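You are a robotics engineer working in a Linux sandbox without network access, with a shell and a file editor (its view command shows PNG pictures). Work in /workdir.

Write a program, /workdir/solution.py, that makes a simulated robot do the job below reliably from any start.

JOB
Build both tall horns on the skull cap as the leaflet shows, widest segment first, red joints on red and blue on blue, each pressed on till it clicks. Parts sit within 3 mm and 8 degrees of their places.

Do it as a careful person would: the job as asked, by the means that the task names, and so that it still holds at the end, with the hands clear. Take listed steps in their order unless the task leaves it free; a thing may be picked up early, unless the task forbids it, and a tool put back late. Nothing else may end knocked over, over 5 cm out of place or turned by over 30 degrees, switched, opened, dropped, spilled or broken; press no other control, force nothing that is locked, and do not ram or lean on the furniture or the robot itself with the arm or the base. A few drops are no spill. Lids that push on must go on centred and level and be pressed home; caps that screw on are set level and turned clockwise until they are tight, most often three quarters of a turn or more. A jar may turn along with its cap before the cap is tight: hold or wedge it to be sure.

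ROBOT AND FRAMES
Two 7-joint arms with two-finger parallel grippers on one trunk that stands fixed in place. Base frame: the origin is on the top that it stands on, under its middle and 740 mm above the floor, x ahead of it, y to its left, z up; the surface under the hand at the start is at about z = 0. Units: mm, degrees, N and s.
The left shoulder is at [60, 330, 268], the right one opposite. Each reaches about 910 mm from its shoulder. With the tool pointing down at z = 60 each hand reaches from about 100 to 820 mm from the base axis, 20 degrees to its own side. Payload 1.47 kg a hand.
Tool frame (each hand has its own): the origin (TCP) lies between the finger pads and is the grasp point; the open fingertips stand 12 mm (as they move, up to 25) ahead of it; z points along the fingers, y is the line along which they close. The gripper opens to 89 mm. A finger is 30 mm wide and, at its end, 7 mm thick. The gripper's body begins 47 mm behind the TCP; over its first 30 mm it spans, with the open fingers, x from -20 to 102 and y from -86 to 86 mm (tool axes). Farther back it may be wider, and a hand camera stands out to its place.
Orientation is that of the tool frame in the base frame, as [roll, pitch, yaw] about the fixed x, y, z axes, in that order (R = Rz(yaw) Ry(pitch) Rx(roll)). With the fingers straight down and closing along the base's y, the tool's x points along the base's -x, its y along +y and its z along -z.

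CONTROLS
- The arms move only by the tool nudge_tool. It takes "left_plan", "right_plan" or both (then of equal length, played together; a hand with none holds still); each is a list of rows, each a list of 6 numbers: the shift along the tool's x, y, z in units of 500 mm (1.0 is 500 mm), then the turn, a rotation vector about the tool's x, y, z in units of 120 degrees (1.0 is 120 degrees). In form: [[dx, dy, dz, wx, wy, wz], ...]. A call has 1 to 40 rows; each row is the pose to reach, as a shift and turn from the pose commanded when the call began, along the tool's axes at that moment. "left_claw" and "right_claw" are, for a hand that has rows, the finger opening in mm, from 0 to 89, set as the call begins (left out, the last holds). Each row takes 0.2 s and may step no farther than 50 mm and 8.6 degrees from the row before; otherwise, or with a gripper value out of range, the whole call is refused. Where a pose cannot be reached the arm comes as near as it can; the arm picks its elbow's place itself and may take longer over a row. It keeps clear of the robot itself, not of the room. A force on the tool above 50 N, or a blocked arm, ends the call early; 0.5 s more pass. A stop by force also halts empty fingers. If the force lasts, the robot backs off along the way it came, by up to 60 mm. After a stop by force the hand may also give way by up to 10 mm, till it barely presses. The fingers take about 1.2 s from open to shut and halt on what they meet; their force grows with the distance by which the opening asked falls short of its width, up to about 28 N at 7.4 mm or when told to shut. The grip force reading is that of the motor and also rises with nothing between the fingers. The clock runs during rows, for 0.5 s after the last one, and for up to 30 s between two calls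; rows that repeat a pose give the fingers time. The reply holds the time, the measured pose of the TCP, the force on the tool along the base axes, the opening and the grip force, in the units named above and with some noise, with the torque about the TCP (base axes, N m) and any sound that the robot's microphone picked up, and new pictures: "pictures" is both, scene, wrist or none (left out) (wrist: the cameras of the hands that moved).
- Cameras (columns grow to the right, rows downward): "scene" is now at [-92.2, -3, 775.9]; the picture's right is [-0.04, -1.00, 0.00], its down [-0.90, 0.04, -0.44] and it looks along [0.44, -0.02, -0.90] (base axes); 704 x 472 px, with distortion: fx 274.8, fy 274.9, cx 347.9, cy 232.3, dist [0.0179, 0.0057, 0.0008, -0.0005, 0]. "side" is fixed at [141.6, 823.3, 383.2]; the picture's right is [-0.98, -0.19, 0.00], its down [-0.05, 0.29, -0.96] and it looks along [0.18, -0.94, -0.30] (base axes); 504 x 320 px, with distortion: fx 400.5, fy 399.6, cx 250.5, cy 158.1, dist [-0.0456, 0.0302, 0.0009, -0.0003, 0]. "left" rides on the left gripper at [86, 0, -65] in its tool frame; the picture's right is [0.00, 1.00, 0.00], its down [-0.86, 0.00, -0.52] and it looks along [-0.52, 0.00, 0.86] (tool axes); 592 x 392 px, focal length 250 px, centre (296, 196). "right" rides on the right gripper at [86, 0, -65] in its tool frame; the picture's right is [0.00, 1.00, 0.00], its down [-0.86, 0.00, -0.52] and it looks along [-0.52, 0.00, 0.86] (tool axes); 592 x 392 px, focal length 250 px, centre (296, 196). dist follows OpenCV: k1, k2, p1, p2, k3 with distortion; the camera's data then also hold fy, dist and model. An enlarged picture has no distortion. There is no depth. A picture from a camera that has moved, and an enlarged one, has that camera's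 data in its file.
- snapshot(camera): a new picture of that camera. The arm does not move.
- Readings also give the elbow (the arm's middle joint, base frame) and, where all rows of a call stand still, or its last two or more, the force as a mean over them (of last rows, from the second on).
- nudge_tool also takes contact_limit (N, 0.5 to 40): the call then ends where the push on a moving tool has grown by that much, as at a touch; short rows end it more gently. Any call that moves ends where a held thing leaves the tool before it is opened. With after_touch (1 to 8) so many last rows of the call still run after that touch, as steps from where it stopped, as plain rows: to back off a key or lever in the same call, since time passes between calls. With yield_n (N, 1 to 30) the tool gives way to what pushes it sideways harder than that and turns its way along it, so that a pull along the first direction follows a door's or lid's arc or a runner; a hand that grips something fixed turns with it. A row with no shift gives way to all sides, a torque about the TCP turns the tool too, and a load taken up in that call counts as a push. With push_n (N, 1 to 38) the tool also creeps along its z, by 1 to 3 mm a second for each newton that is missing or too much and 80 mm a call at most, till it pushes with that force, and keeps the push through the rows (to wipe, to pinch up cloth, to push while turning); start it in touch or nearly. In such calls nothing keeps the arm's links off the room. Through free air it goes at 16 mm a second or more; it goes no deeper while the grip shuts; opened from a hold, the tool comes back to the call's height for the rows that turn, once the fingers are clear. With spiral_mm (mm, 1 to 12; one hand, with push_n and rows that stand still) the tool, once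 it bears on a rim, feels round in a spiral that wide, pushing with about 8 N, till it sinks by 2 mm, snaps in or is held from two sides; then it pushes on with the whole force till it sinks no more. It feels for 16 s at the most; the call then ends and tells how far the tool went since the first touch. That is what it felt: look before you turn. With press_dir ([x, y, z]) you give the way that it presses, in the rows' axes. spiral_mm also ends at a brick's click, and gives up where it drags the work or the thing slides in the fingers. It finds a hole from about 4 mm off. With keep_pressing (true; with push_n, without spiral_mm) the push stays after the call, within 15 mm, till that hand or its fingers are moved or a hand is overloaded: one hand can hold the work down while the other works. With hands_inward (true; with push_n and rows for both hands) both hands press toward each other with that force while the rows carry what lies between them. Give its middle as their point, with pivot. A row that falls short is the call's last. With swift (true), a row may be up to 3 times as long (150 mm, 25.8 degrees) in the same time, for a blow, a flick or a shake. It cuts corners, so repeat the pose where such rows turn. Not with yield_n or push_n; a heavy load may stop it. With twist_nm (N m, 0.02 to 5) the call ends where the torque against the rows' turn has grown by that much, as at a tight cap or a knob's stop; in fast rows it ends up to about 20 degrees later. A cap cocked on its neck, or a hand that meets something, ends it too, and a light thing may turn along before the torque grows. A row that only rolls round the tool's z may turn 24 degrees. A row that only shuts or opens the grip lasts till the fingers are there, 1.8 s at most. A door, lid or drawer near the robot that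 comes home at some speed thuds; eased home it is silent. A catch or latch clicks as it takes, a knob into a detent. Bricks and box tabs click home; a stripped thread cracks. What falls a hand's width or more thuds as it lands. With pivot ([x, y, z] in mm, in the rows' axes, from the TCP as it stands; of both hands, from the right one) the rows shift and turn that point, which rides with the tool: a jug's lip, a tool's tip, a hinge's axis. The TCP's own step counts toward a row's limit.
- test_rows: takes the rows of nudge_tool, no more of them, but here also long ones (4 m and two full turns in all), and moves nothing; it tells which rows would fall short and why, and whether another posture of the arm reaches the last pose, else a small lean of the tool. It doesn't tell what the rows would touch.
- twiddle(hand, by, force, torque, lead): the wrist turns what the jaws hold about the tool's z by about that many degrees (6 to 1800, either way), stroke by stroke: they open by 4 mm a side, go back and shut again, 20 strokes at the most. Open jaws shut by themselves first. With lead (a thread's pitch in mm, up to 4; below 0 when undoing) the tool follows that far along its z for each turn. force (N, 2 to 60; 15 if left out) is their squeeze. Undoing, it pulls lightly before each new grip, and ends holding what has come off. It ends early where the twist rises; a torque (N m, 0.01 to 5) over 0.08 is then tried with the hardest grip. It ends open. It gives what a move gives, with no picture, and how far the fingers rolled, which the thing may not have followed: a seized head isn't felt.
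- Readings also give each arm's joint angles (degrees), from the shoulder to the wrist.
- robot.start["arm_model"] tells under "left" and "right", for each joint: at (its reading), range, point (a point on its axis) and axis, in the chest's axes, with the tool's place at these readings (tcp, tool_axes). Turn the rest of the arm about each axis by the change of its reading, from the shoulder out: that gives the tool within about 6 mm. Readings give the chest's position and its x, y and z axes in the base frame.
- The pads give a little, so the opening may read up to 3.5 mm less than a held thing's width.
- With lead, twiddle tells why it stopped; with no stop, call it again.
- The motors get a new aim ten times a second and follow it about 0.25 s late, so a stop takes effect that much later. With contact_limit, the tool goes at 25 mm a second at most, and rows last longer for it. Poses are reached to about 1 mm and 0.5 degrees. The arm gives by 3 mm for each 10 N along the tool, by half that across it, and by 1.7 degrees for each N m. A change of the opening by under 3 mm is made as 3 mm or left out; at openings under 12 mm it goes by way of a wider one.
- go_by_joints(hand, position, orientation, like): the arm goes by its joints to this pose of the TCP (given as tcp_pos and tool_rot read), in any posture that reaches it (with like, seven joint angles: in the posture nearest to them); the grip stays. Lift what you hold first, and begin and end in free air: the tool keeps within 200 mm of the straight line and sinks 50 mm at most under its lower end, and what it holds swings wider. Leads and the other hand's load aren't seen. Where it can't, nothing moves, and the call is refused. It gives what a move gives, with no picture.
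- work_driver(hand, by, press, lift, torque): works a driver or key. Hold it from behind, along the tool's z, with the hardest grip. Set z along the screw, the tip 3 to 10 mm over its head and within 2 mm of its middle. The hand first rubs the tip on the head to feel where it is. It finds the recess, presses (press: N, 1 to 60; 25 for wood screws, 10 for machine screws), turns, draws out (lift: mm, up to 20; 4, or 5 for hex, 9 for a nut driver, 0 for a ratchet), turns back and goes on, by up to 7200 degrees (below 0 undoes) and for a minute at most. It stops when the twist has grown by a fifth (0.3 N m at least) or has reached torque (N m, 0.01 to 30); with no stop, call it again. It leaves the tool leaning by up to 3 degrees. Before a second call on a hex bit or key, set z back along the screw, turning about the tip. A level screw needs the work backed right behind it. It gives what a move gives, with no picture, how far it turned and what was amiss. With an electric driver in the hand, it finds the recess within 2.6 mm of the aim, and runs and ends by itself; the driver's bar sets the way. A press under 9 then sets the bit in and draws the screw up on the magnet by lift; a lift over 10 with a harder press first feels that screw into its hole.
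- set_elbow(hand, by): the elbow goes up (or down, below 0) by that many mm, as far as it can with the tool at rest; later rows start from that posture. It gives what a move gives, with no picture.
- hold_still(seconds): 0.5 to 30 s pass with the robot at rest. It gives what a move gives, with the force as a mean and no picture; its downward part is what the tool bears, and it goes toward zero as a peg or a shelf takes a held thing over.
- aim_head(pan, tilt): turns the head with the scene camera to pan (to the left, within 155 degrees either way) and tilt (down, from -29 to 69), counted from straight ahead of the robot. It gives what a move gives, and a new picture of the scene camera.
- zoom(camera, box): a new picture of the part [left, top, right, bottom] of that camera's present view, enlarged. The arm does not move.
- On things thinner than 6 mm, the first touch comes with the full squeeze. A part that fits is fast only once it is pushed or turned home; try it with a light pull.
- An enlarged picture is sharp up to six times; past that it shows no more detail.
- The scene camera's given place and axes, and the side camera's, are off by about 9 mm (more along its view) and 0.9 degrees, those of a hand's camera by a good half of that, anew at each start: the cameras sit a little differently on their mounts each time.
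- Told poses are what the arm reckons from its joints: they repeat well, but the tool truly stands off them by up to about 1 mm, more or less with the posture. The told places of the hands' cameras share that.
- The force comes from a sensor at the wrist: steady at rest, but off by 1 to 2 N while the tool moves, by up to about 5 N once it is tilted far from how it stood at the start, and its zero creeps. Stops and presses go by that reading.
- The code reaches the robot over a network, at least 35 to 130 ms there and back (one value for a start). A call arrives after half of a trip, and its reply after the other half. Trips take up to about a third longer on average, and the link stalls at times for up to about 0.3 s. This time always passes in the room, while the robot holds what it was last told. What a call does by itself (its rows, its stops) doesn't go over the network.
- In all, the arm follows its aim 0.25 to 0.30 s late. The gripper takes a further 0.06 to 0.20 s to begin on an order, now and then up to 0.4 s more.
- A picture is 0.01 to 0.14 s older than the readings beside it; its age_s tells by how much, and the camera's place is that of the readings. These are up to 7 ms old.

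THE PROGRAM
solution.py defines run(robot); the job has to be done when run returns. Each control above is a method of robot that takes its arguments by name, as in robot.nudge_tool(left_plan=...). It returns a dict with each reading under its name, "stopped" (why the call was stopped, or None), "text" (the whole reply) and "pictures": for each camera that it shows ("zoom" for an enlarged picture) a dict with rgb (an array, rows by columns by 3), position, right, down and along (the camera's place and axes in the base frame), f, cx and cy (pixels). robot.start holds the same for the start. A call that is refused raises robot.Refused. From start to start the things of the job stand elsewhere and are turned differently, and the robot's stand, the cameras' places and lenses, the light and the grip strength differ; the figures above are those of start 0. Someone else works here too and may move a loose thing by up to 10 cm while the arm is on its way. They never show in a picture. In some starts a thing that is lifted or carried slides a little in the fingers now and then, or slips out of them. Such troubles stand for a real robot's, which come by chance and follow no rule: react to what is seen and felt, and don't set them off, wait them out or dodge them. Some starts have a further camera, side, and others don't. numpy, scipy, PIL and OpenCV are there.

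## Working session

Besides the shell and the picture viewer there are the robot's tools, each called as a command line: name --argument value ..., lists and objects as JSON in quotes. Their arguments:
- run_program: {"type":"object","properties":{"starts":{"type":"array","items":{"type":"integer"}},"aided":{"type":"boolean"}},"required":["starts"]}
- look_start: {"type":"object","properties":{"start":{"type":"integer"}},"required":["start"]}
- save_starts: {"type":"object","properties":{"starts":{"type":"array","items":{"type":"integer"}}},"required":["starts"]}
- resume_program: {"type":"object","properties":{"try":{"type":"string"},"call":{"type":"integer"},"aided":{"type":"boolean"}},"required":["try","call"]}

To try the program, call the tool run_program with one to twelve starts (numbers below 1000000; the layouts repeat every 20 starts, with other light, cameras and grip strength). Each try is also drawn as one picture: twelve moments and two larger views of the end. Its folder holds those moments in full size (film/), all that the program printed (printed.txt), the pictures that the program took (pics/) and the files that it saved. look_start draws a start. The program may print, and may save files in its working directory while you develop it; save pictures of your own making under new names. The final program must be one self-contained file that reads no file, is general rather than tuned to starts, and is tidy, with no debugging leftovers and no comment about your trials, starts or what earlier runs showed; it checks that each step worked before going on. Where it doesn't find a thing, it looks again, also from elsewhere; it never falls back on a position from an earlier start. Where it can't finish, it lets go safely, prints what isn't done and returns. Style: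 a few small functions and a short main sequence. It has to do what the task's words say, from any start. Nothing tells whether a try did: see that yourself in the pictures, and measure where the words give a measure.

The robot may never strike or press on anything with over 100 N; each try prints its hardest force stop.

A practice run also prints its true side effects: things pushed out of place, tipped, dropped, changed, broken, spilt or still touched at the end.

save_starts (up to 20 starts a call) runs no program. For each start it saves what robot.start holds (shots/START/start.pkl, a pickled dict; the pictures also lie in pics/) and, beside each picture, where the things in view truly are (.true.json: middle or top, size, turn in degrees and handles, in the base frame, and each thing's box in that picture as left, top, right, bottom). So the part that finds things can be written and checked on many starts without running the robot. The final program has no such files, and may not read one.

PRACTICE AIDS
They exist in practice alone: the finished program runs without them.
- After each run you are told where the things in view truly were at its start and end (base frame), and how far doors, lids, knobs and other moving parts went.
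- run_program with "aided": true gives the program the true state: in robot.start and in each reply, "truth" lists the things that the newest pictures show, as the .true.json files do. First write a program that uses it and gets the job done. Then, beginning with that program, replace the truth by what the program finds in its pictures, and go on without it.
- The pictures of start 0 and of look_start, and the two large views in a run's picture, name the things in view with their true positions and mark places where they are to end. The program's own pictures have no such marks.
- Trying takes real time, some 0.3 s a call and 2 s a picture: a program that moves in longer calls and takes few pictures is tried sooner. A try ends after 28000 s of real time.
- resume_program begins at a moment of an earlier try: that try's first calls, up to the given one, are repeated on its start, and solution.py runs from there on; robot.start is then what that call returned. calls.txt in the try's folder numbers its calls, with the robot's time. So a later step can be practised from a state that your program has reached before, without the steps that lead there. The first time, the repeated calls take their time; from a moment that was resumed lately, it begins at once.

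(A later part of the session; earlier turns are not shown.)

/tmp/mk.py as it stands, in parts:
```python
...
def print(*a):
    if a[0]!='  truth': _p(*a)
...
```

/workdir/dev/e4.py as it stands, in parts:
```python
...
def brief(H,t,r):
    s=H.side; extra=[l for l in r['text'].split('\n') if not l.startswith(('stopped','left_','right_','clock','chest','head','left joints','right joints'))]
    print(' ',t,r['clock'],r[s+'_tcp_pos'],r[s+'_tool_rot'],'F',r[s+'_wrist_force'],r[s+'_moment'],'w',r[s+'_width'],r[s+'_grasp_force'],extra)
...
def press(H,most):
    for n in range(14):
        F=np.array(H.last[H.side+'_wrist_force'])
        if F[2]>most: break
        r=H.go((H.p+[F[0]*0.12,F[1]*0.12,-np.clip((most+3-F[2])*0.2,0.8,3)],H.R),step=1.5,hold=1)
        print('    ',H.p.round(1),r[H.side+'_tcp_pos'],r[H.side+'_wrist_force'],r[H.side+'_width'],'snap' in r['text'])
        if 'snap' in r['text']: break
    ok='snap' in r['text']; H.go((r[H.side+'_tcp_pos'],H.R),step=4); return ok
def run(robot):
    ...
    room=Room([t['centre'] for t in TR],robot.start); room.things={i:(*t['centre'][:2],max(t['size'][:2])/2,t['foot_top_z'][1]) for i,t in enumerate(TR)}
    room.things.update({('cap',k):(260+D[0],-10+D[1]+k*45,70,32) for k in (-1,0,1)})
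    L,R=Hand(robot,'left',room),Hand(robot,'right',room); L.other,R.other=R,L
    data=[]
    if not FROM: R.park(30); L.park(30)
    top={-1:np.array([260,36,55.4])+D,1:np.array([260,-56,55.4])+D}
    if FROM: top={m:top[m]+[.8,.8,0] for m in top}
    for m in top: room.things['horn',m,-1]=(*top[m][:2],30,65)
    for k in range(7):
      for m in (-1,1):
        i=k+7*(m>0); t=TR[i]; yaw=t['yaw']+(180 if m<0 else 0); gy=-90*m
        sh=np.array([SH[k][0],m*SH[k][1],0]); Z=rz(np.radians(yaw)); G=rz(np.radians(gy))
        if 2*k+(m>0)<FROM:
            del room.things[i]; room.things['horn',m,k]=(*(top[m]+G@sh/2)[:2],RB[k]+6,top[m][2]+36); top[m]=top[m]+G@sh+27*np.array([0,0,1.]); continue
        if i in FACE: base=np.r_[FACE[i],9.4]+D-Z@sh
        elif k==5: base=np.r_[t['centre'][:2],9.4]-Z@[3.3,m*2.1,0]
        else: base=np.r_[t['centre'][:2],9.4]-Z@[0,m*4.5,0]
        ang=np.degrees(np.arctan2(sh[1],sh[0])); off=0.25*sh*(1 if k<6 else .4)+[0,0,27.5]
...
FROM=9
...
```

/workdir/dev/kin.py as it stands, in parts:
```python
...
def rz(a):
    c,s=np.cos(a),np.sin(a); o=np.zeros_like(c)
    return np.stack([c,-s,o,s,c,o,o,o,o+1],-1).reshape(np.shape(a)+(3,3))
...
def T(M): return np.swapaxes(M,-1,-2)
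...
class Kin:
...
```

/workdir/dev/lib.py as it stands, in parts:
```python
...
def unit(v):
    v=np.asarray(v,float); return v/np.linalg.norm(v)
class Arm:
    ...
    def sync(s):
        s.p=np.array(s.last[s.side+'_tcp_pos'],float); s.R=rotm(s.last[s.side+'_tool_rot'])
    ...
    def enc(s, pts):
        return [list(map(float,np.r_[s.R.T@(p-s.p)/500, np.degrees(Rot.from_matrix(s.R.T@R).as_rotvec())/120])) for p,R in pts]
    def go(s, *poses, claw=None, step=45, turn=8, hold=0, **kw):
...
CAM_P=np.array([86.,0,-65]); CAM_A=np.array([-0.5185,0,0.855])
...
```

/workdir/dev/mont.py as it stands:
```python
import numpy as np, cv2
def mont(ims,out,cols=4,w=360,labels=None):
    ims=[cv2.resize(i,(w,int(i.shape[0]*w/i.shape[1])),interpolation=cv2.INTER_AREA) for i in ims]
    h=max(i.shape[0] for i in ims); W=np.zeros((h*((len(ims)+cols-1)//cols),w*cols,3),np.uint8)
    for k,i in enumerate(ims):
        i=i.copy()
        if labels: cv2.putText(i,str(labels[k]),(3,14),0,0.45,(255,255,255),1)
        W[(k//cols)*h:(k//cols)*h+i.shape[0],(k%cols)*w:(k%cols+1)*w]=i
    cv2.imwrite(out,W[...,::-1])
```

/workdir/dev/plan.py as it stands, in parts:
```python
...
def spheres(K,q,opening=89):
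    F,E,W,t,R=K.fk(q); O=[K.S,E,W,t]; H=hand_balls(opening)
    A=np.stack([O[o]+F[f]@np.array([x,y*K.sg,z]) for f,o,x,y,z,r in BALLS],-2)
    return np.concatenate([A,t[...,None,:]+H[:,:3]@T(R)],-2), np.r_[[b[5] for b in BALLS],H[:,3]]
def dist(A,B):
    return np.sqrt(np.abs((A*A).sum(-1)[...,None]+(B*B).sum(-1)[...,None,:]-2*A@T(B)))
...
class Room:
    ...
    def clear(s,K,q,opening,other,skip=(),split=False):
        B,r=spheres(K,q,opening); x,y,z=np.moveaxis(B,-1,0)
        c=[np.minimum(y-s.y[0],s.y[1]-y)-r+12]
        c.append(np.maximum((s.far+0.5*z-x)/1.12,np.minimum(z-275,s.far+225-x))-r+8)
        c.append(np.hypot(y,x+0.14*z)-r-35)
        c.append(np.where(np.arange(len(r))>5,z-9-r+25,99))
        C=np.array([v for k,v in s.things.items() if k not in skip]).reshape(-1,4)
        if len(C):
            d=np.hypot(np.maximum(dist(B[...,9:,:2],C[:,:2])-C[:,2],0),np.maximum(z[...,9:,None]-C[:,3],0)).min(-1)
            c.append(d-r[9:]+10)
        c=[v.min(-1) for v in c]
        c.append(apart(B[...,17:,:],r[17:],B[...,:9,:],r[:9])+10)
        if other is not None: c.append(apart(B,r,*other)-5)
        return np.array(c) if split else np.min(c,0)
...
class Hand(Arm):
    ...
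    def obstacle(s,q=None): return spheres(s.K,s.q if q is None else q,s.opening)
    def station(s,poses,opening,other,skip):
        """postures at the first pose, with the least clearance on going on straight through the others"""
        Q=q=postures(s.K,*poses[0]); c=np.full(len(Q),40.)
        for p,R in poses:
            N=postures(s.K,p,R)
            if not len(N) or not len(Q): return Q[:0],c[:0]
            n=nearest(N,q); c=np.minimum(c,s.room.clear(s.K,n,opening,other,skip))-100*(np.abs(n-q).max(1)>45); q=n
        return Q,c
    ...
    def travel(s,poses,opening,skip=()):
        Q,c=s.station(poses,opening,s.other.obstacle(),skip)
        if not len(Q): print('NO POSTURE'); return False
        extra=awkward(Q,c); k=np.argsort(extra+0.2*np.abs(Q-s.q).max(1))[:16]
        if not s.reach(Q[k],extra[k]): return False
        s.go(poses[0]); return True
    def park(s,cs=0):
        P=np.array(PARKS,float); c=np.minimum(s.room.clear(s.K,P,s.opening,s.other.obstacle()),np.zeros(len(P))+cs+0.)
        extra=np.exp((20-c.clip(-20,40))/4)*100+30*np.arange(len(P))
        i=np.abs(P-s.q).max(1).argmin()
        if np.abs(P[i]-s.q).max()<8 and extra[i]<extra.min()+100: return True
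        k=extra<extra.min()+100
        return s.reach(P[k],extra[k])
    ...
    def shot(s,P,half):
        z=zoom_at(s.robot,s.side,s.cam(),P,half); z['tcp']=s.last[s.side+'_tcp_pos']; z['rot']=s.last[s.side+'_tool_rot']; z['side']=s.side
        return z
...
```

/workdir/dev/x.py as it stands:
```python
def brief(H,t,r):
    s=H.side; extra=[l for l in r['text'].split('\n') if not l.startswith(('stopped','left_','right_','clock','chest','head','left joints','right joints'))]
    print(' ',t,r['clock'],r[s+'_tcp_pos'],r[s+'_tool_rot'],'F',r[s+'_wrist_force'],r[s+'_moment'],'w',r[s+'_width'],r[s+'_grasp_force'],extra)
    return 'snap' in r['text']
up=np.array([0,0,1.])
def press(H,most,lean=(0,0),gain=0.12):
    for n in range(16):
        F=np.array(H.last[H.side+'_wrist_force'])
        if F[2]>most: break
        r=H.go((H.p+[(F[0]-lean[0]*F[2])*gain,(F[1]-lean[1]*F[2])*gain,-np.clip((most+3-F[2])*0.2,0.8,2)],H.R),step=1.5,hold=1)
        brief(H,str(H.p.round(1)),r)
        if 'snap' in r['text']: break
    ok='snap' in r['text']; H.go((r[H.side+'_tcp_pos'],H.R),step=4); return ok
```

```bash
cd /workdir; head -30 runs/014_start0/printed.txt | cut -c1-170; tail -32 runs/014_start0/calls.txt | tr '\n' ';'; python - <<'E'
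import pickle
exec(open('/workdir/dev/mont.py').read())
D=pickle.load(open('/workdir/runs/014_start0/data.pkl','rb'))
print([(z['what'],z['tcp'],z['rot']) for z in D if z['what'][1]==12])
mont([z['rgb'] for z in D],'/workdir/pics/m1.png',8,240,[z['what'] for z in D])
E
```

```text
PART 4 1 right [25. 25. 25.] [ 366.  -253.7   36.9] [273.7 -86.9 190.9]
   way right 38 16 2 [-17. -23.  33. 157.  18.  45.  78.]
  lift 413.1 [365.8, -253.7, 97.1] [179.8, 0.1, -77.5] F [0.4, 0.4, -0.3] [-0.08, 0.06, -0.01] w 32.8 27.4 []
   stopped hand): the force on the tool changed by as much as was a
  touch 419.7 [273.8, -87.6, 191.9] [-179.9, -0.1, -62.5] F [0.3, -0.6, 0.5] [-0.07, 0.08, -0.01] w 32.8 28.0 []
     [273.8 -87.7 189. ] [274.3, -87.6, 191.6] [-1.5, -2.9, 6.7] 32.8 False
     [273.7 -88.  187.3] [274.2, -87.6, 191.6] [-0.5, -3.4, 8.4] 32.8 False
     [273.6 -88.4 186. ] [274.2, -87.6, 191.5] [-1.0, -4.1, 10.3] 32.8 False
     [273.5 -88.9 185.1] [274.3, -87.9, 191.4] [-1.7, -3.2, 12.0] 32.8 False
     [273.3 -89.3 184.3] [274.4, -87.7, 191.4] [-2.4, -3.5, 14.1] 32.8 False
   stopped hand): the force on the tool changed by as much as was a
  touch2 432.9 [268.0, -75.4, 215.7] [179.9, 0.2, -62.5] F [0.1, 0.3, 0.2] [-0.06, 0.05, 0.0] w 0.0 18.7 []
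     [268.  -75.4 212.7] [268.2, -75.5, 215.5] [0.4, 0.0, 5.3] 0.0 False
     [268.1 -75.4 209.7] [269.1, -74.9, 215.2] [-1.2, -2.0, 11.6] 0.0 False
     [267.9 -75.6 206.7] [269.2, -75.2, 214.2] [-3.8, -3.8, 16.3] 0.0 True
  truth [([269.0, -77.0, 153.0], -90.0, 0, [136.0, 171.0]), ([274.0, -89.0, 180.0], -91.0, 0, [163.0, 198.0])] want [272.1  -83.95 163.4 ]
PART 5 -1 left [25. 25. 25.] [361.3 143.3  36.9] [280.2  79.8 217.9]
  lift 456.5 [360.7, 142.7, 97.2] [179.9, 0.1, -103.2] F [0.0, -0.4, 0.0] [0.07, -0.01, 0.0] w 27.5 28.2 []
   stopped and): the force on the tool changed by as much as was as
  touch 462.8 [280.9, 80.5, 222.4] [180.0, -0.2, -129.3] F [-0.6, -0.2, 0.0] [0.13, -0.08, -0.01] w 27.5 28.3 []
     [280.8  80.5 219.4] [280.5, 80.3, 220.4] [-0.5, 0.2, 0.1] 27.5 False
     [280.8  80.5 216.4] [280.8, 80.4, 218.5] [-0.4, 1.6, 3.3] 27.5 False
     [280.7  80.7 214.1] [280.9, 80.7, 218.2] [-0.5, 3.0, 8.4] 27.5 False
     [280.7  81.1 212.8] [281.1, 80.7, 218.2] [-1.2, 3.6, 10.5] 27.5 False
     [280.5  81.5 211.9] [281.3, 80.7, 218.1] [-2.1, 4.1, 12.5] 27.5 False
   stopped and): the force on the tool changed by as much as was as
  touch2 476.4 [272.6, 70.2, 242.9] [-179.9, 0.4, -129.4] F [-0.7, -0.1, 0.8] [0.07, -0.09, -0.01] w 0.0 21.9 []
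     [272.5  70.2 239.9] [272.6, 70.1, 242.6] [0.0, 1.1, 6.0] 0.0 False
     [272.5  70.3 236.9] [273.0, 69.7, 242.5] [-1.8, 2.9, 11.9] 0.0 False
     [272.3  70.7 233.9] [273.0, 69.5, 242.4] [-1.7, 4.2, 15.5] 0.0 False
401 480.5 s nudge_tool;402 481.9 s nudge_tool;403 483.3 s nudge_tool;404 484.6 s nudge_tool;405 485.4 s nudge_tool;406 487.6 s nudge_tool;407 488.8 s nudge_tool;408 488.8 s zoom;409 491.9 s go_by_joints;410 492.6 s nudge_tool;411 492.7 s zoom;412 494.2 s nudge_tool;413 494.3 s zoom;414 495.7 s nudge_tool;415 495.7 s zoom;416 497.9 s nudge_tool;417 499.3 s nudge_tool;418 499.3 s zoom;419 500.9 s go_by_joints;420 501.7 s nudge_tool;421 501.8 s zoom;422 501.8 s zoom;423 503.6 s nudge_tool;424 504.8 s nudge_tool;425 506.0 s nudge_tool;426 507.1 s nudge_tool;427 508.3 s nudge_tool;428 509.3 s nudge_tool;429 510.3 s nudge_tool;430 511.2 s nudge_tool;431 512.4 s nudge_tool;432 512.5 s zoom;[(('hover', 12), [194.0, -273.0, 116.8], [-179.9, 0.2, -67.8]), (('near', 12), [194.1, -273.1, 69.4], [-180.0, 0.0, -67.8]), (('between', 12), [194.3, -272.8, 51.2], [-180.0, 0.0, -67.8]), (('held', 12), [194.2, -273.2, 111.3], [-180.0, 0.0, -67.8]), (('target', 12), [280.4, -98.6, 298.2], [-179.8, 0.2, -50.8]), (('held2', 12), [280.4, -98.6, 298.2], [-179.8, 0.2, -50.8]), (('pressed', 12), [281.1, -99.9, 232.6], [-179.9, 0.1, -50.8])]
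```

View /workdir/pics/m1.png

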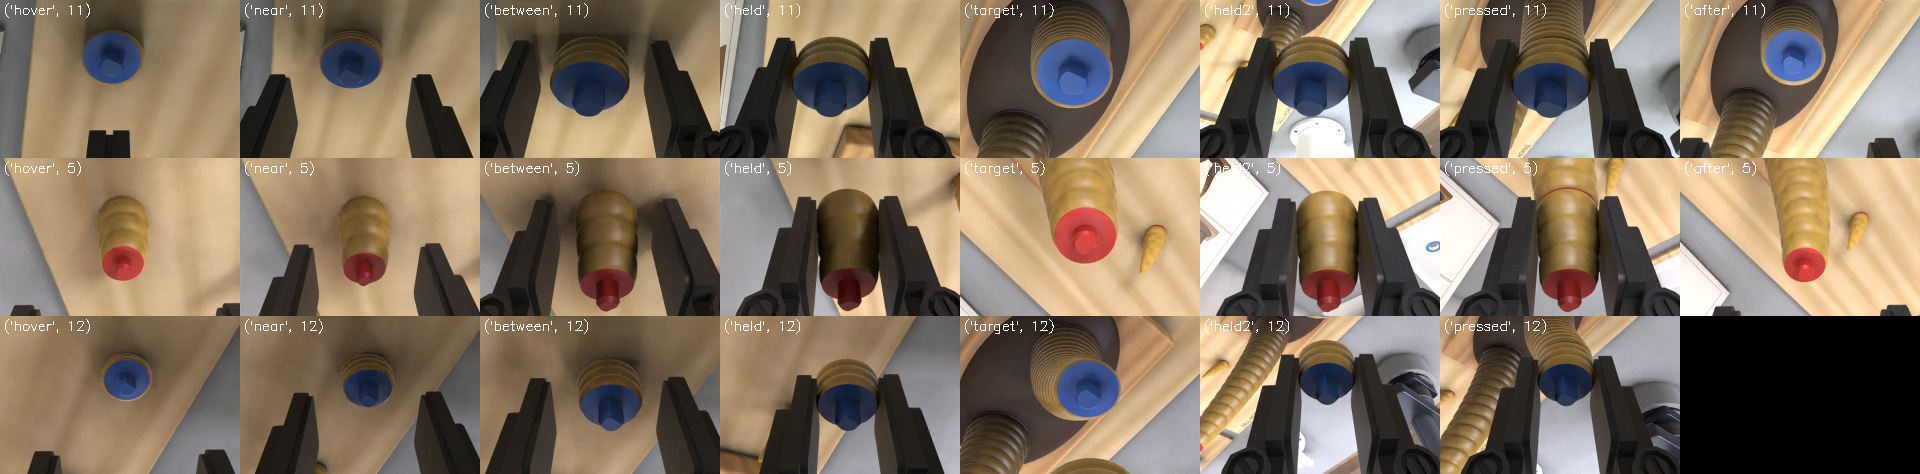

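```bash
cd /workdir; cat > /tmp/e.py <<'E'
def run(robot):
    H=Hand(robot,'left',None); p,R=H.p.copy(),H.R.copy()
    rows=H.enc(H.rows([(p-33*up,R)],step=11))
    print(robot.test_rows(left_plan=rows))
    r=H.go((p-33*up,R),contact_limit=6); print(r['text'],r['stopped'])
    H.sync(); r=H.go((p-33*up,R),step=5); print(r['text'],r['stopped'])
E
cat dev/lib.py dev/kin.py dev/plan.py dev/x.py /tmp/e.py > solution.py
```

```text
(no output)
```

resume_program --try "014_start0" --call 413 --aided true

```text
start 0: the program ran to its end; ended at 497 s after 3 calls; force stops 0; side effects: none; picture: runs/015_start0/film.png
truly, at the start (base frame, mm): red-jointed horn segment middle [365.0, 230.0, 27.0], turned -81.0 degrees; red-jointed horn segment middle [274.0, 281.0, 27.0], turned -62.0 degrees; red-jointed horn segment middle [194.0, 164.0, 27.0], turned -71.0 degrees; red-jointed horn segment middle [363.0, 320.0, 26.0], turned -109.0 degrees; red-jointed horn segment middle [195.0, 254.0, 26.0], turned -104.0 degrees; red-jointed horn segment middle [361.0, 144.0, 26.0], turned -64.0 degrees; red-jointed horn tip middle [283.0, 183.0, 36.0], turned -125.0 degrees; blue-jointed horn segment middle [275.0, -300.0, 27.0], turned -67.0 degrees; blue-jointed horn segment middle [361.0, -161.0, 27.0], turned -69.0 degrees; blue-jointed horn segment middle [361.0, -339.0, 27.0], turned -92.0 degrees; blue-jointed horn segment middle [278.0, -210.0, 26.0], turned -104.0 degrees; blue-jointed horn segment middle [366.0, -255.0, 26.0], turned -105.0 degrees; blue-jointed horn segment middle [194.0, -274.0, 26.0], turned -107.0 degrees; blue-jointed horn tip middle [200.0, -181.0, 36.0], turned -94.0 degrees; tall horn leaflet middle [543.0,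 -53.0, 133.0], turned -96.0 degrees; skull cap middle [260.0, -10.0, 37.0], turned -90.0 degrees
truly, at the end (base frame, mm): red-jointed horn segment middle [261.0, 37.0, 73.0], turned -89.0 degrees; red-jointed horn segment middle [262.0, 40.0, 100.0], turned -90.0 degrees; red-jointed horn segment middle [264.0, 47.0, 127.0], turned -89.0 degrees; red-jointed horn segment middle [269.0, 58.0, 153.0], turned -90.0 degrees; red-jointed horn segment middle [274.0, 71.0, 180.0], turned -90.0 degrees; red-jointed horn segment middle [281.0, 82.0, 207.0], turned -90.0 degrees; red-jointed horn tip middle [283.0, 183.0, 36.0], turned -125.0 degrees; blue-jointed horn segment middle [261.0, -55.0, 73.0], turned -91.0 degrees; blue-jointed horn segment middle [262.0, -59.0, 100.0], turned -90.0 degrees; blue-jointed horn segment middle [264.0, -66.0, 127.0], turned -91.0 degrees; blue-jointed horn segment middle [269.0, -77.0, 153.0], turned -90.0 degrees; blue-jointed horn segment middle [274.0, -90.0, 180.0], turned -91.0 degrees; blue-jointed horn segment middle [194.0, -273.0, 26.0], turned -107.0 degrees; blue-jointed horn tip middle [201.0, -181.0, 36.0], turned -94.0 degrees; skull cap middle [261.0, -9.0, 37.0], turned -90.0 degrees; tall horn board middle [281.0, -10.0, 5.0], turned -90.0 degrees
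4.0, 38.0, 35.0], 'yaw': -91.0, 'tilt': 0, 'foot_top_z': [163.0, 198.0]}, {'name': 'blue-jointed horn segment', 'centre': [194.0, -273.0, 26.0], 'size': [35.0, 33.0, 35.0], 'yaw': -107.0, 'tilt': 0, 'foot_top_z': [9.0, 44.0]}, {'name': 'blue-jointed horn tip', 'centre': [201.0, -181.0, 36.0], 'size': [23.0, 32.0, 54.0], 'yaw': -94.0, 'tilt': 0, 'foot_top_z': [9.0, 63.0]}, {'name': 'skull cap', 'centre': [261.0, -9.0, 37.0], 'size': [210.0, 130.0, 55.0], 'yaw': -90.0, 'tilt': 0, 'foot_top_z': [9.0, 64.0]}, {'name': 'tall horn board', 'centre': [281.0, -10.0, 5.0], 'size': [730.0, 260.0, 9.0], 'yaw': -90.0, 'tilt': 0, 'foot_top_z': [0.0, 9.0]}], 'pictures': {}}
clock: 495.7
left_tcp_pos: [194.3, -273.1, 50.8]
left_tool_rot: [180.0, 0.0, -67.8]
left_wrist_force: [-0.4, -0.6, 0.5]
left_moment: [0.1, -0.06, -0.01]
left_width: 41.9
left_grasp_force: 0.0
left_joint angles: [66.9, 41.1, 13.3, 89.4, -11.2, 50.8, 16.3]
left_elbow: [140.2, 113.0, 455.0]
left hand out of reach, approached as far as the arm can: row 1 (row 1: the arm would meet the robot's body; short by 14.0 mm and 0.0 degrees)
right_tcp_pos: [359.3, -330.2, 436.8]
right_tool_rot: [-180.0, -0.2, 89.9]
right_wrist_force: [0.2, 0.3, -0.5]
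right_moment: [-0.07, 0.05, -0.01]
right_width: 48.1
right_grasp_force: 0.0
right_joint angles: [-0.9, -29.9, 0.5, 110.0, 0.4, 100.0, -90.3]
right_elbow: [-41.1, -327.9, 548.1]
left joints allow a turn about the tool's z of: [50.0, -180.0]
chest position: [-0.1, 0.0, 267.9]
chest axes: [[1.0, 0.0, 0.0], [0.0, 1.0, 0.0], [0.0, 0.0, 1.0]]
head pan, tilt: [-2.5, 63.8] None
clock: 496.5
left_tcp_pos: [194.3, -273.1, 51.1]
left_tool_rot: [180.0, 0.0, -67.8]
left_wrist_force: [-0.4, -0.7, 0.4]
left_moment: [0.11, -0.06, -0.01]
left_width: 41.9
left_grasp_force: 0.1
left_joint angles: [66.9, 41.1, 13.3, 89.4, -11.2, 50.8, 16.3]
left_elbow: [140.2, 113.0, 455.0]
left hand out of reach, approached as far as the arm can: row 1 (row 1: the arm would meet the robot's body; short by 5.0 mm and 0.0 degrees)
right_tcp_pos: [359.3, -330.2, 436.7]
right_tool_rot: [-180.0, -0.2, 89.9]
right_wrist_force: [0.4, 0.3, -0.3]
right_moment: [-0.05, 0.06, -0.02]
right_width: 48.1
right_grasp_force: 0.1
right_joint angles: [-0.9, -29.9, 0.5, 110.0, 0.4, 100.0, -90.3]
right_elbow: [-41.1, -327.9, 548.1]
left joints allow a turn about the tool's z of: [50.0, -180.0]
chest position: [-0.1, 0.0, 267.9]
chest axes: [[1.0, 0.0, 0.0], [0.0, 1.0, 0.0], [0.0, 0.0, 1.0]]
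head pan, tilt: [-2.5, 63.8] None
```

```bash
cd /workdir; head -c 700 runs/015_start0/printed.txt; echo; python - <<'E'
for f in ('lib','kin','plan'): exec(open(f'dev/{f}.py').read())
np.set_printoptions(suppress=True,precision=0,linewidth=170)
B,r=spheres(Kin('left'),np.array([66.9,41.1,13.3,89.4,-11.2,50.8,16.3]),42)
O,ro=spheres(Kin('right'),np.array([-0.9,-29.9,0.5,110.0,0.4,100.0,-90.3]),48)
d=dist(B,O)-r[:,None]-ro
for i in range(9,31): print(i,B[i],r[i],'post',round(np.hypot(B[i,1],B[i,0]+.14*B[i,2])-r[i]),'axis',round(np.hypot(B[i,1],B[i,0])-r[i]),'other',round(d[i].min()),d[i].argmin())
E
```

```text
{'stopped': None, 'text': "left hand would fall short: row 3 (row 3: the arm would meet the robot's body; short by 14.0 mm and 0.0 degrees; no clear posture reaches the last pose from here; it does with the tool turned by [-14.0, 6.0, 0.0] degrees about the base axes)", 'left hand would fall short': "row 3 (row 3: the arm would meet the robot's body; short by 14.0 mm and 0.0 degrees; no clear posture reaches the last pose from here; it does with the tool turned by [-14.0, 6.0, 0.0] degrees about the base axes)", 'truth': [{'name': 'red-jointed horn segment', 'centre': [261.0, 37.0, 73.0], 'size': [54.0, 54.0, 36.0], 'yaw': -89.0, 'tilt': 0, 'foot_top_z': [55.0, 91.0]}, {'name': 'red-jointed 
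9 [114. 203. 426.] 52.0 post 215 axis 181 other 368 6
10 [130. 146. 445.] 54.0 post 188 axis 142 other 320 6
11 [140. 113. 455.] 54.0 post 178 axis 125 other 295 6
12 [209. 129. 444.] 54.0 post 246 axis 191 other 330 6
13 [223.  70. 446.] 52.0 post 242 axis 182 other 275 28
14 [229.   9. 442.] 52.0 post 239 axis 177 other 219 28
15 [170. -34. 432.] 48.0 post 184 axis 125 other 179 6
16 [175. -87. 387.] 46.0 post 199 axis 150 other 129 6
17 [ 180. -132.  351.] 48.0 post 216 axis 175 other 84 5
18 [ 226. -139.  342.] 46.0 post 261 axis 219 other 110 5
19 [ 236. -193.  298.] 48.0 post 290 axis 257 other 82 5
20 [ 186. -198.  298.] 48.0 post 254 axis 224 other 35 5
21 [ 194. -273.  298.] 46.0 post 315 axis 289 other 34 5
22 [ 194. -273.  238.] 44.0 post 312 axis 291 other 36 5
23 [ 194. -273.  183.] 48.0 post 303 axis 287 other 44 2
24 [ 194. -273.  166.] 44.0 post 305 axis 291 other 49 2
25 [ 181. -241.  166.] 28.0 post 288 axis 273 other 70 2
26 [ 174. -282.  126.] 30.0 post 311 axis 301 other 43 1
27 [ 215. -265.  126.] 30.0 post 322 axis 311 other 87 1
28 [ 227. -353.  116.] 20.0 post 408 axis 399 other 96 1
29 [ 215. -324.  139.] 16.0 post 384 axis 373 other 90 1
30 [ 194. -273.   45.] 22.0 post 317 axis 313 other 64 0
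```

```bash
cd /workdir; sed -i 's/c.append(apart(B,r,\*other)-5)/c.append(apart(B,r,*other)-28)/' dev/plan.py; python - <<'E'
s=open('dev/e4.py').read()
s=s.replace("FROM=9","FROM=12")
s=s.replace("    for k in range(7):\n","""    if FROM==12 and L.last['left_width']<26:
        H=L; up=np.array([0,0,1.]); f=np.array([279.1,-96.7,217.4])+unit([7.6,-9.3,0])*(12-4.3-1.5-15); Rr=H.R
        H.go((H.p,H.R),claw=45,hold=3); H.go((H.p+30*up,Rr)); H.go((f+45*up,Rr),claw=0,hold=5); H.go((f+30*up,Rr),hold=1)
        brief(H,'touch2',H.go((f+20*up,Rr),contact_limit=3,step=2)); press(H,42); H.go((H.p+80*up,Rr))
    for k in range(7):
""")
s=s.replace("print('    ',H.p.round(1),r[H.side+'_tcp_pos'],r[H.side+'_wrist_force'],r[H.side+'_width'],'snap' in r['text'])","brief(H,str(H.p.round(1)),r)")
open('dev/e4.py','w').write(s)
E
cat dev/lib.py dev/kin.py dev/plan.py dev/e4.py > solution.py
```

```text
(no output)
```

resume_program --try "014_start0" --call 432 --aided true

```text
start 0: the program ran to its end; ended at 579 s after 48 calls; force stops 0; side effects: none; picture: runs/016_start0/film.png
truly, at the start (base frame, mm): red-jointed horn segment middle [365.0, 230.0, 27.0], turned -81.0 degrees; red-jointed horn segment middle [274.0, 281.0, 27.0], turned -62.0 degrees; red-jointed horn segment middle [194.0, 164.0, 27.0], turned -71.0 degrees; red-jointed horn segment middle [363.0, 320.0, 26.0], turned -109.0 degrees; red-jointed horn segment middle [195.0, 254.0, 26.0], turned -104.0 degrees; red-jointed horn segment middle [361.0, 144.0, 26.0], turned -64.0 degrees; red-jointed horn tip middle [283.0, 183.0, 36.0], turned -125.0 degrees; blue-jointed horn segment middle [275.0, -300.0, 27.0], turned -67.0 degrees; blue-jointed horn segment middle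 [361.0, -161.0, 27.0], turned -69.0 degrees; blue-jointed horn segment middle [361.0, -339.0, 27.0], turned -92.0 degrees; blue-jointed horn segment middle [278.0, -210.0, 26.0], turned -104.0 degrees; blue-jointed horn segment middle [366.0, -255.0, 26.0], turned -105.0 degrees; blue-jointed horn segment middle [194.0, -274.0, 26.0], turned -107.0 degrees; blue-jointed horn tip middle [200.0, -181.0, 36.0], turned -94.0 degrees; tall horn leaflet middle [543.0, -53.0, 133.0], turned -96.0 degrees; skull cap middle [260.0, -10.0, 37.0], turned -90.0 degrees
truly, at the end (base frame, mm): red-jointed horn segment middle [261.0, 36.0, 73.0], turned -89.0 degrees; red-jointed horn segment middle [262.0, 40.0, 100.0], turned -90.0 degrees; red-jointed horn segment middle [264.0, 47.0, 127.0], turned -89.0 degrees; red-jointed horn segment middle [269.0, 58.0, 153.0], turned -90.0 degrees; red-jointed horn segment middle [274.0, 70.0, 180.0], turned -90.0 degrees; red-jointed horn segment middle [281.0, 81.0, 207.0], turned -90.0 degrees; red-jointed horn tip middle [295.0, 81.0, 249.0], turned -87.0 degrees; blue-jointed horn segment middle [261.0, -56.0, 73.0], turned -91.0 degrees; blue-jointed horn segment middle [262.0, -59.0, 100.0], turned -90.0 degrees; blue-jointed horn segment middle [264.0, -67.0, 127.0], turned -91.0 degrees; blue-jointed horn segment middle [269.0, -77.0, 153.0], turned -90.0 degrees; blue-jointed horn segment middle [274.0, -90.0, 180.0], turned -91.0 degrees; blue-jointed horn segment middle [281.0, -101.0, 207.0], turned -88.0 degrees; blue-jointed horn tip middle [201.0, -181.0, 36.0], turned -94.0 degrees; skull cap middle [261.0, -10.0, 37.0], turned -90.0 degrees; tall horn board middle [281.0, -10.0, 5.0], turned -90.0 degrees
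.0 ['heard: snap']
PART 6 -1 left [25. 25. 25.] [280.9 184.7  36.9] [287.7  87.  244.9]
   way left 24 16 2 [  3. -38.  34. 165.  26.  51. 165.]
  lift 542.5 [280.9, 185.0, 97.6] [-180.0, -0.2, 151.1] F [-0.7, -0.7, 0.2] [0.1, -0.11, -0.01] w 20.9 27.5 []
   way left 23 16 2 [   6.  -34.   30.  127.   17.   84. -144.]
REFUSED [  2.3 -33.9  35.7 166.3  27.   45.8 164.5] [  4.01740183 -60.73663185  33.03530958 179.          -0.89806361
  73.0980831   -9.33191019] it found no way there; nothing moved
   way left 24 16 2 [  12.  -33.   26.  127.   14.   83. -141.]
   stopped and): the force on the tool changed by as much as was as
  touch 557.2 [288.3, 86.9, 253.1] [179.9, -0.1, -173.9] F [-0.8, -0.4, 1.2] [0.09, -0.06, -0.01] w 20.9 27.6 []
  [288.2  86.9 250.1] 558.5 [288.4, 86.9, 253.0] [179.9, 0.1, -173.8] F [-0.4, 1.3, 6.1] [0.13, -0.07, -0.02] w 20.9 27.7 []
  [288.2  87.  247.1] 559.9 [288.8, 86.9, 252.8] [179.9, 0.2, -173.8] F [-1.9, 3.1, 11.9] [0.18, -0.03, -0.03] w 20.3 27.7 []
  [287.9  87.4 244.1] 561.3 [289.0, 86.8, 252.4] [180.0, 0.4, -173.8] F [-1.6, 3.7, 15.2] [0.22, -0.03, 0.01] w 20.3 27.6 []
  [287.7  87.8 241.1] 562.6 [289.5, 86.9, 251.7] [-179.9, 0.6, -173.8] F [-2.9, 3.6, 19.8] [0.27, -0.06, 0.01] w 20.3 28.0 []
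  [287.4  88.3 238.1] 564.0 [289.4, 86.7, 250.5] [-179.9, 0.6, -173.8] F [-2.1, 4.1, 22.6] [0.3, 0.05, 0.0] w 20.9 28.0 []
  [287.1  88.7 235.1] 565.4 [289.4, 87.3, 248.9] [-179.8, 0.6, -173.9] F [-1.9, 2.6, 24.6] [0.25, 0.08, -0.01] w 20.9 28.1 []
  [286.9  89.1 232.1] 566.8 [289.9, 87.4, 247.8] [-179.7, 0.8, -173.9] F [-3.1, 3.9, 29.3] [0.33, 0.01, -0.04] w 20.9 27.6 []
  [286.5  89.5 229.1] 568.1 [290.4, 87.1, 246.0] [-179.7, 1.0, -173.9] F [-2.3, 4.7, 31.0] [0.34, 0.01, -0.06] w 20.9 27.8 []
  [286.3  90.1 226.3] 569.3 [290.3, 87.6, 244.7] [-179.6, 1.1, -174.0] F [-2.3, 3.6, 31.8] [0.25, 0.0, -0.06] w 20.9 28.0 []
  [286.   90.5 223.7] 570.5 [289.8, 87.7, 241.3] [-179.5, 1.1, -173.9] F [-0.4, 2.5, 30.1] [0.27, -0.06, -0.04] w 20.9 27.9 []
  [285.9  90.8 220.7] 571.6 [290.2, 87.8, 241.0] [-179.5, 1.2, -173.9] F [-1.4, 4.5, 36.1] [0.32, -0.07, -0.02] w 20.9 28.4 []
  [285.8  91.4 218.9] 572.8 [290.6, 88.1, 240.8] [-179.5, 1.2, -173.9] F [-2.3, 3.2, 37.6] [0.36, 0.0, 0.0] w 20.9 28.5 []
  [285.5  91.7 217.4] 574.0 [290.4, 88.3, 240.7] [-179.4, 1.3, -173.8] F [-1.4, 3.1, 39.5] [0.39, 0.0, 0.0] w 20.9 27.8 []
  [285.3  92.1 216.3] 574.9 [290.6, 88.4, 240.6] [-179.4, 1.3, -173.8] F [-1.5, 3.5, 41.1] [0.39, 0.03, 0.0] w 20.9 27.7 []
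```

```bash
cd /workdir; head -12 runs/016_start0/printed.txt | cut -c1-200; python - <<'E'
import pickle
exec(open('/workdir/dev/mont.py').read())
D=pickle.load(open('/workdir/runs/016_start0/data.pkl','rb'))
mont([z['rgb'] for z in D],'/workdir/pics/m1.png',4,480,[z['what'] for z in D])
E
tail -3 runs/016_start0/calls.txt
```

```text
   stopped and): the force on the tool changed by as much as was as
  touch2 519.2 [273.8, -89.6, 243.4] [180.0, -0.1, -50.8] F [-0.2, -0.5, 1.1] [0.08, -0.05, -0.01] w 0.0 21.9 []
  [273.8 -89.7 240.4] 520.7 [273.6, -89.8, 243.1] [180.0, -0.4, -50.8] F [-0.1, 0.0, 4.7] [0.01, -0.09, -0.01] w 0.0 22.1 []
  [273.8 -89.7 237.4] 522.0 [274.0, -90.3, 242.9] [180.0, -0.7, -50.8] F [-0.9, 1.2, 9.1] [0.04, -0.16, 0.0] w 0.0 22.1 []
  [273.7 -89.5 234.4] 523.4 [274.4, -90.7, 242.5] [179.9, -0.9, -50.8] F [-0.9, 1.0, 11.9] [0.01, -0.11, 0.0] w 0.0 22.0 []
  [273.5 -89.4 231.4] 524.8 [274.4, -91.2, 241.9] [179.9, -1.2, -50.8] F [-0.6, 1.8, 16.1] [-0.01, -0.18, -0.01] w 0.0 22.0 []
  [273.5 -89.2 228.4] 526.2 [274.6, -91.4, 241.3] [179.9, -1.2, -50.7] F [-1.5, 3.8, 19.4] [0.0, -0.16, 0.01] w 0.0 22.0 ['heard: snap']
PART 6 -1 left [25. 25. 25.] [280.9 184.7  36.9] [287.7  87.  244.9]
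   way left 24 16 2 [  3. -38.  34. 165.  26.  51. 165.]
  lift 542.5 [280.9, 185.0, 97.6] [-180.0, -0.2, 151.1] F [-0.7, -0.7, 0.2] [0.1, -0.11, -0.01] w 20.9 27.5 []
   way left 23 16 2 [   6.  -34.   30.  127.   17.   84. -144.]
REFUSED [  2.3 -33.9  35.7 166.3  27.   45.8 164.5] [  4.01740183 -60.73663185  33.03530958 179.          -0.89806361
477 576.9 s nudge_tool
478 577.0 s zoom
479 578.7 s nudge_tool
```

View /workdir/pics/m1.png

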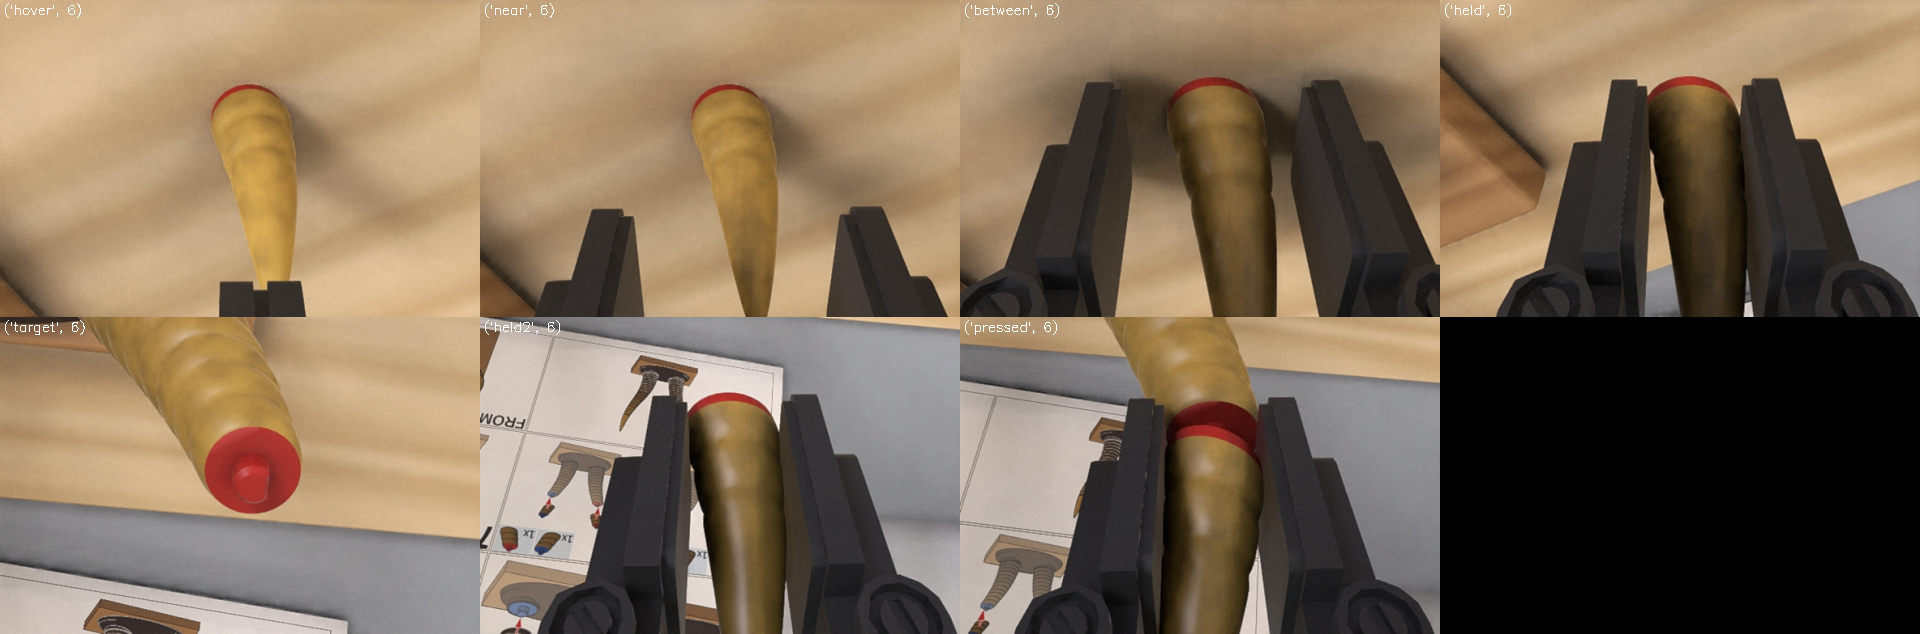

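```bash
cd /workdir; cat > /tmp/e.py <<'E'
def aim(P,az,el,d):
    a=-rz(np.radians(az))@np.array([np.cos(np.radians(el)),0,np.sin(np.radians(el))])
    dn=unit(up-a*a[2]); rt=np.cross(dn,a); A=unit(CAM_A); D=np.cross(A,[0,1,0])
    R=np.array([rt,dn,a]).T@np.array([[0,1,0],D,A])
    return np.array(P)-a*d-R@CAM_P,R
def run(robot):
    room=Room([(365,330,0),(365,-339,0)],robot.start); room.y=[-470,470]
    room.things={('cap',k):(260,-10+k*45,70,32) for k in (-1,0,1)}
    for m in (-1,1): room.things['a',m]=(264,-10+m*55,35,160); room.things['b',m]=(285,-10+m*88,28,280)
    room.things['t']=(201,-181,18,64)
    L,R=Hand(robot,'left',room),Hand(robot,'right',room); L.other,R.other=R,L
    L.go((L.p+70*up,L.R)); L.go((L.p,L.R),claw=89,hold=2); R.go((R.p,R.R),claw=89,hold=2)
    data=[]
    for H,m in ((L,1),(R,-1)):
        H.other.park(30)
        V=[((270,-10+m*65,150),m*az,el,210,'horn') for az,el in ((90,15),(45,20),(10,35),(130,25),(165,25),(110,45),(60,50))]
        V+=[((203,-181,35),az,el,165,'tip') for az,el in (((150,45),(100,60),(60,55)) if m>0 else ((0,40),(-45,35),(-80,45),(30,50),(-20,70)))]
        for P,az,el,d,what in V:
            pose=aim(P,az,el,d); Q,c=H.station([pose],89,H.other.obstacle(),())
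            if not len(Q) or c.max()<14: print('skip',H.side,az,el,what); continue
            if not H.travel([pose],89): continue
            H.go(pose,hold=2)
            for Pz in ([(262,-10+m*50,85),(268,-10+m*68,145),(280,-10+m*88,200)] if what=='horn' else [P]):
                z=H.shot(Pz,45); z['what']=(what,m,az,el); data.append(z)
        pickle.dump(data,open('data.pkl','wb'))
    R.park(30)
E
cat dev/lib.py dev/kin.py dev/plan.py dev/x.py /tmp/e.py > solution.py
```

```text
(no output)
```

resume_program --try "016_start0" --call 479 --aided true

```text
start 0: the program ran to its end; ended at 681 s after 81 calls; force stops 0; side effects: none; picture: runs/017_start0/film.png
truly, at the start (base frame, mm): red-jointed horn segment middle [365.0, 230.0, 27.0], turned -81.0 degrees; red-jointed horn segment middle [274.0, 281.0, 27.0], turned -62.0 degrees; red-jointed horn segment middle [194.0, 164.0, 27.0], turned -71.0 degrees; red-jointed horn segment middle [363.0, 320.0, 26.0], turned -109.0 degrees; red-jointed horn segment middle [195.0, 254.0, 26.0], turned -104.0 degrees; red-jointed horn segment middle [361.0, 144.0, 26.0], turned -64.0 degrees; red-jointed horn tip middle [283.0, 183.0, 36.0], turned -125.0 degrees; blue-jointed horn segment middle [275.0, -300.0, 27.0], turned -67.0 degrees; blue-jointed horn segment middle [361.0, -161.0, 27.0], turned -69.0 degrees; blue-jointed horn segment middle [361.0, -339.0, 27.0], turned -92.0 degrees; blue-jointed horn segment middle [278.0, -210.0, 26.0], turned -104.0 degrees; blue-jointed horn segment middle [366.0, -255.0, 26.0], turned -105.0 degrees; blue-jointed horn segment middle [194.0, -274.0, 26.0], turned -107.0 degrees; blue-jointed horn tip middle [200.0, -181.0, 36.0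], turned -94.0 degrees; tall horn leaflet middle [543.0, -53.0, 133.0], turned -96.0 degrees; skull cap middle [260.0, -10.0, 37.0], turned -90.0 degrees
truly, at the end (base frame, mm): red-jointed horn segment middle [261.0, 36.0, 73.0], turned -89.0 degrees; red-jointed horn segment middle [262.0, 40.0, 100.0], turned -90.0 degrees; red-jointed horn segment middle [264.0, 47.0, 127.0], turned -89.0 degrees; red-jointed horn segment middle [269.0, 58.0, 153.0], turned -90.0 degrees; red-jointed horn segment middle [274.0, 70.0, 180.0], turned -90.0 degrees; red-jointed horn segment middle [281.0, 81.0, 207.0], turned -90.0 degrees; red-jointed horn tip middle [294.0, 80.0, 249.0], turned -88.0 degrees; blue-jointed horn segment middle [261.0, -56.0, 73.0], turned -91.0 degrees; blue-jointed horn segment middle [262.0, -59.0, 100.0], turned -90.0 degrees; blue-jointed horn segment middle [264.0, -67.0, 127.0], turned -91.0 degrees; blue-jointed horn segment middle [269.0, -78.0, 153.0], turned -90.0 degrees; blue-jointed horn segment middle [274.0, -90.0, 180.0], turned -91.0 degrees; blue-jointed horn segment middle [281.0, -101.0, 207.0], turned -88.0 degrees; blue-jointed horn tip middle [201.0, -181.0, 36.0], turned -94.0 degrees; bath lid middle [296.0, 500.0, 42.0], turned -90.0 degrees
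   way left 22 13 2 [ -3. -54.  10. 168.  55.  74.  72.]
skip left 10 35 horn
   way left 20 16 2 [   6. -102.   37.  174.   59.   81.  141.]
   way left 25 16 2 [ -16.  -76.   49.  145. -129.  -66.   -6.]
skip left 110 45 horn
skip left 60 50 horn
skip left 150 45 tip
   way left 23 16 2 [  28.   32.   53.  109.  -30.   56. -165.]
skip left 60 55 tip
   way left 20 16 2 [  0. -30.   0. 110.   0. 100. -90.]
skip right -10 35 horn
   way right 23 16 2 [   7. -104.   31.  176.   53.   81.  141.]
JOINTS right [   7. -104.   31.  176.   53.   81.  141.] [ 14.6 -97.3  28.7 176.3  45.1  73.6 145.1] stopped (right hand): the arm was blocked (forearm on something outside); the commanded pose is now the measured one
   way right 8 -15 2 [  -8.  -70.   47.  147. -137.  -60.    0.]
skip right -110 45 horn
skip right -60 50 horn
skip right 0 40 tip
   way right 25 16 2 [  1. -37.  18. 169.  35.  64.  39.]
   way right 26 16 2 [ -18.  -20.   30.  159. -145.  -44. -117.]
skip right 30 50 tip
   way right 17 16 4 [  0. -30.   0. 110.   0. 100. -90.]
```

```bash
cd /workdir; python - <<'E'
for f in ('lib','kin','plan','mont'): exec(open(f'dev/{f}.py').read())
np.set_printoptions(suppress=True,precision=0,linewidth=170)
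B,r=spheres(Kin('right'),np.array([14.6,-97.3,28.7,176.3,45.1,73.6,145.1]),89)
for i in range(9,22): print(i,B[i],r[i],B[i,1]-r[i])
D=pickle.load(open('/workdir/runs/017_start0/data.pkl','rb'))
mont([z['rgb'] for z in D],'/workdir/pics/m1.png',6,320,[z['what'] for z in D])
E
```

```text
9 [-142. -383.  241.] 52.0 -434.50550107360175
10 [-200. -382.  263.] 54.0 -435.5666586732492
11 [-233. -380.  276.] 54.0 -434.334994838416
12 [-222. -443.  311.] 54.0 -496.5576475711988
13 [-191. -413.  353.] 52.0 -465.27888377843084
14 [-155. -379.  389.] 52.0 -430.6601770509916
15 [-133. -312.  366.] 48.0 -359.92894804767883
16 [ -67. -292.  379.] 46.0 -338.49125688281157
17 [ -13. -276.  390.] 48.0 -324.3147931825501
18 [  16. -313.  381.] 46.0 -358.9744844124822
19 [  83. -298.  392.] 48.0 -346.072894443755
20 [  67. -253.  406.] 48.0 -300.7118824823541
21 [ 134. -239.  439.] 46.0 -285.24705543697235
```

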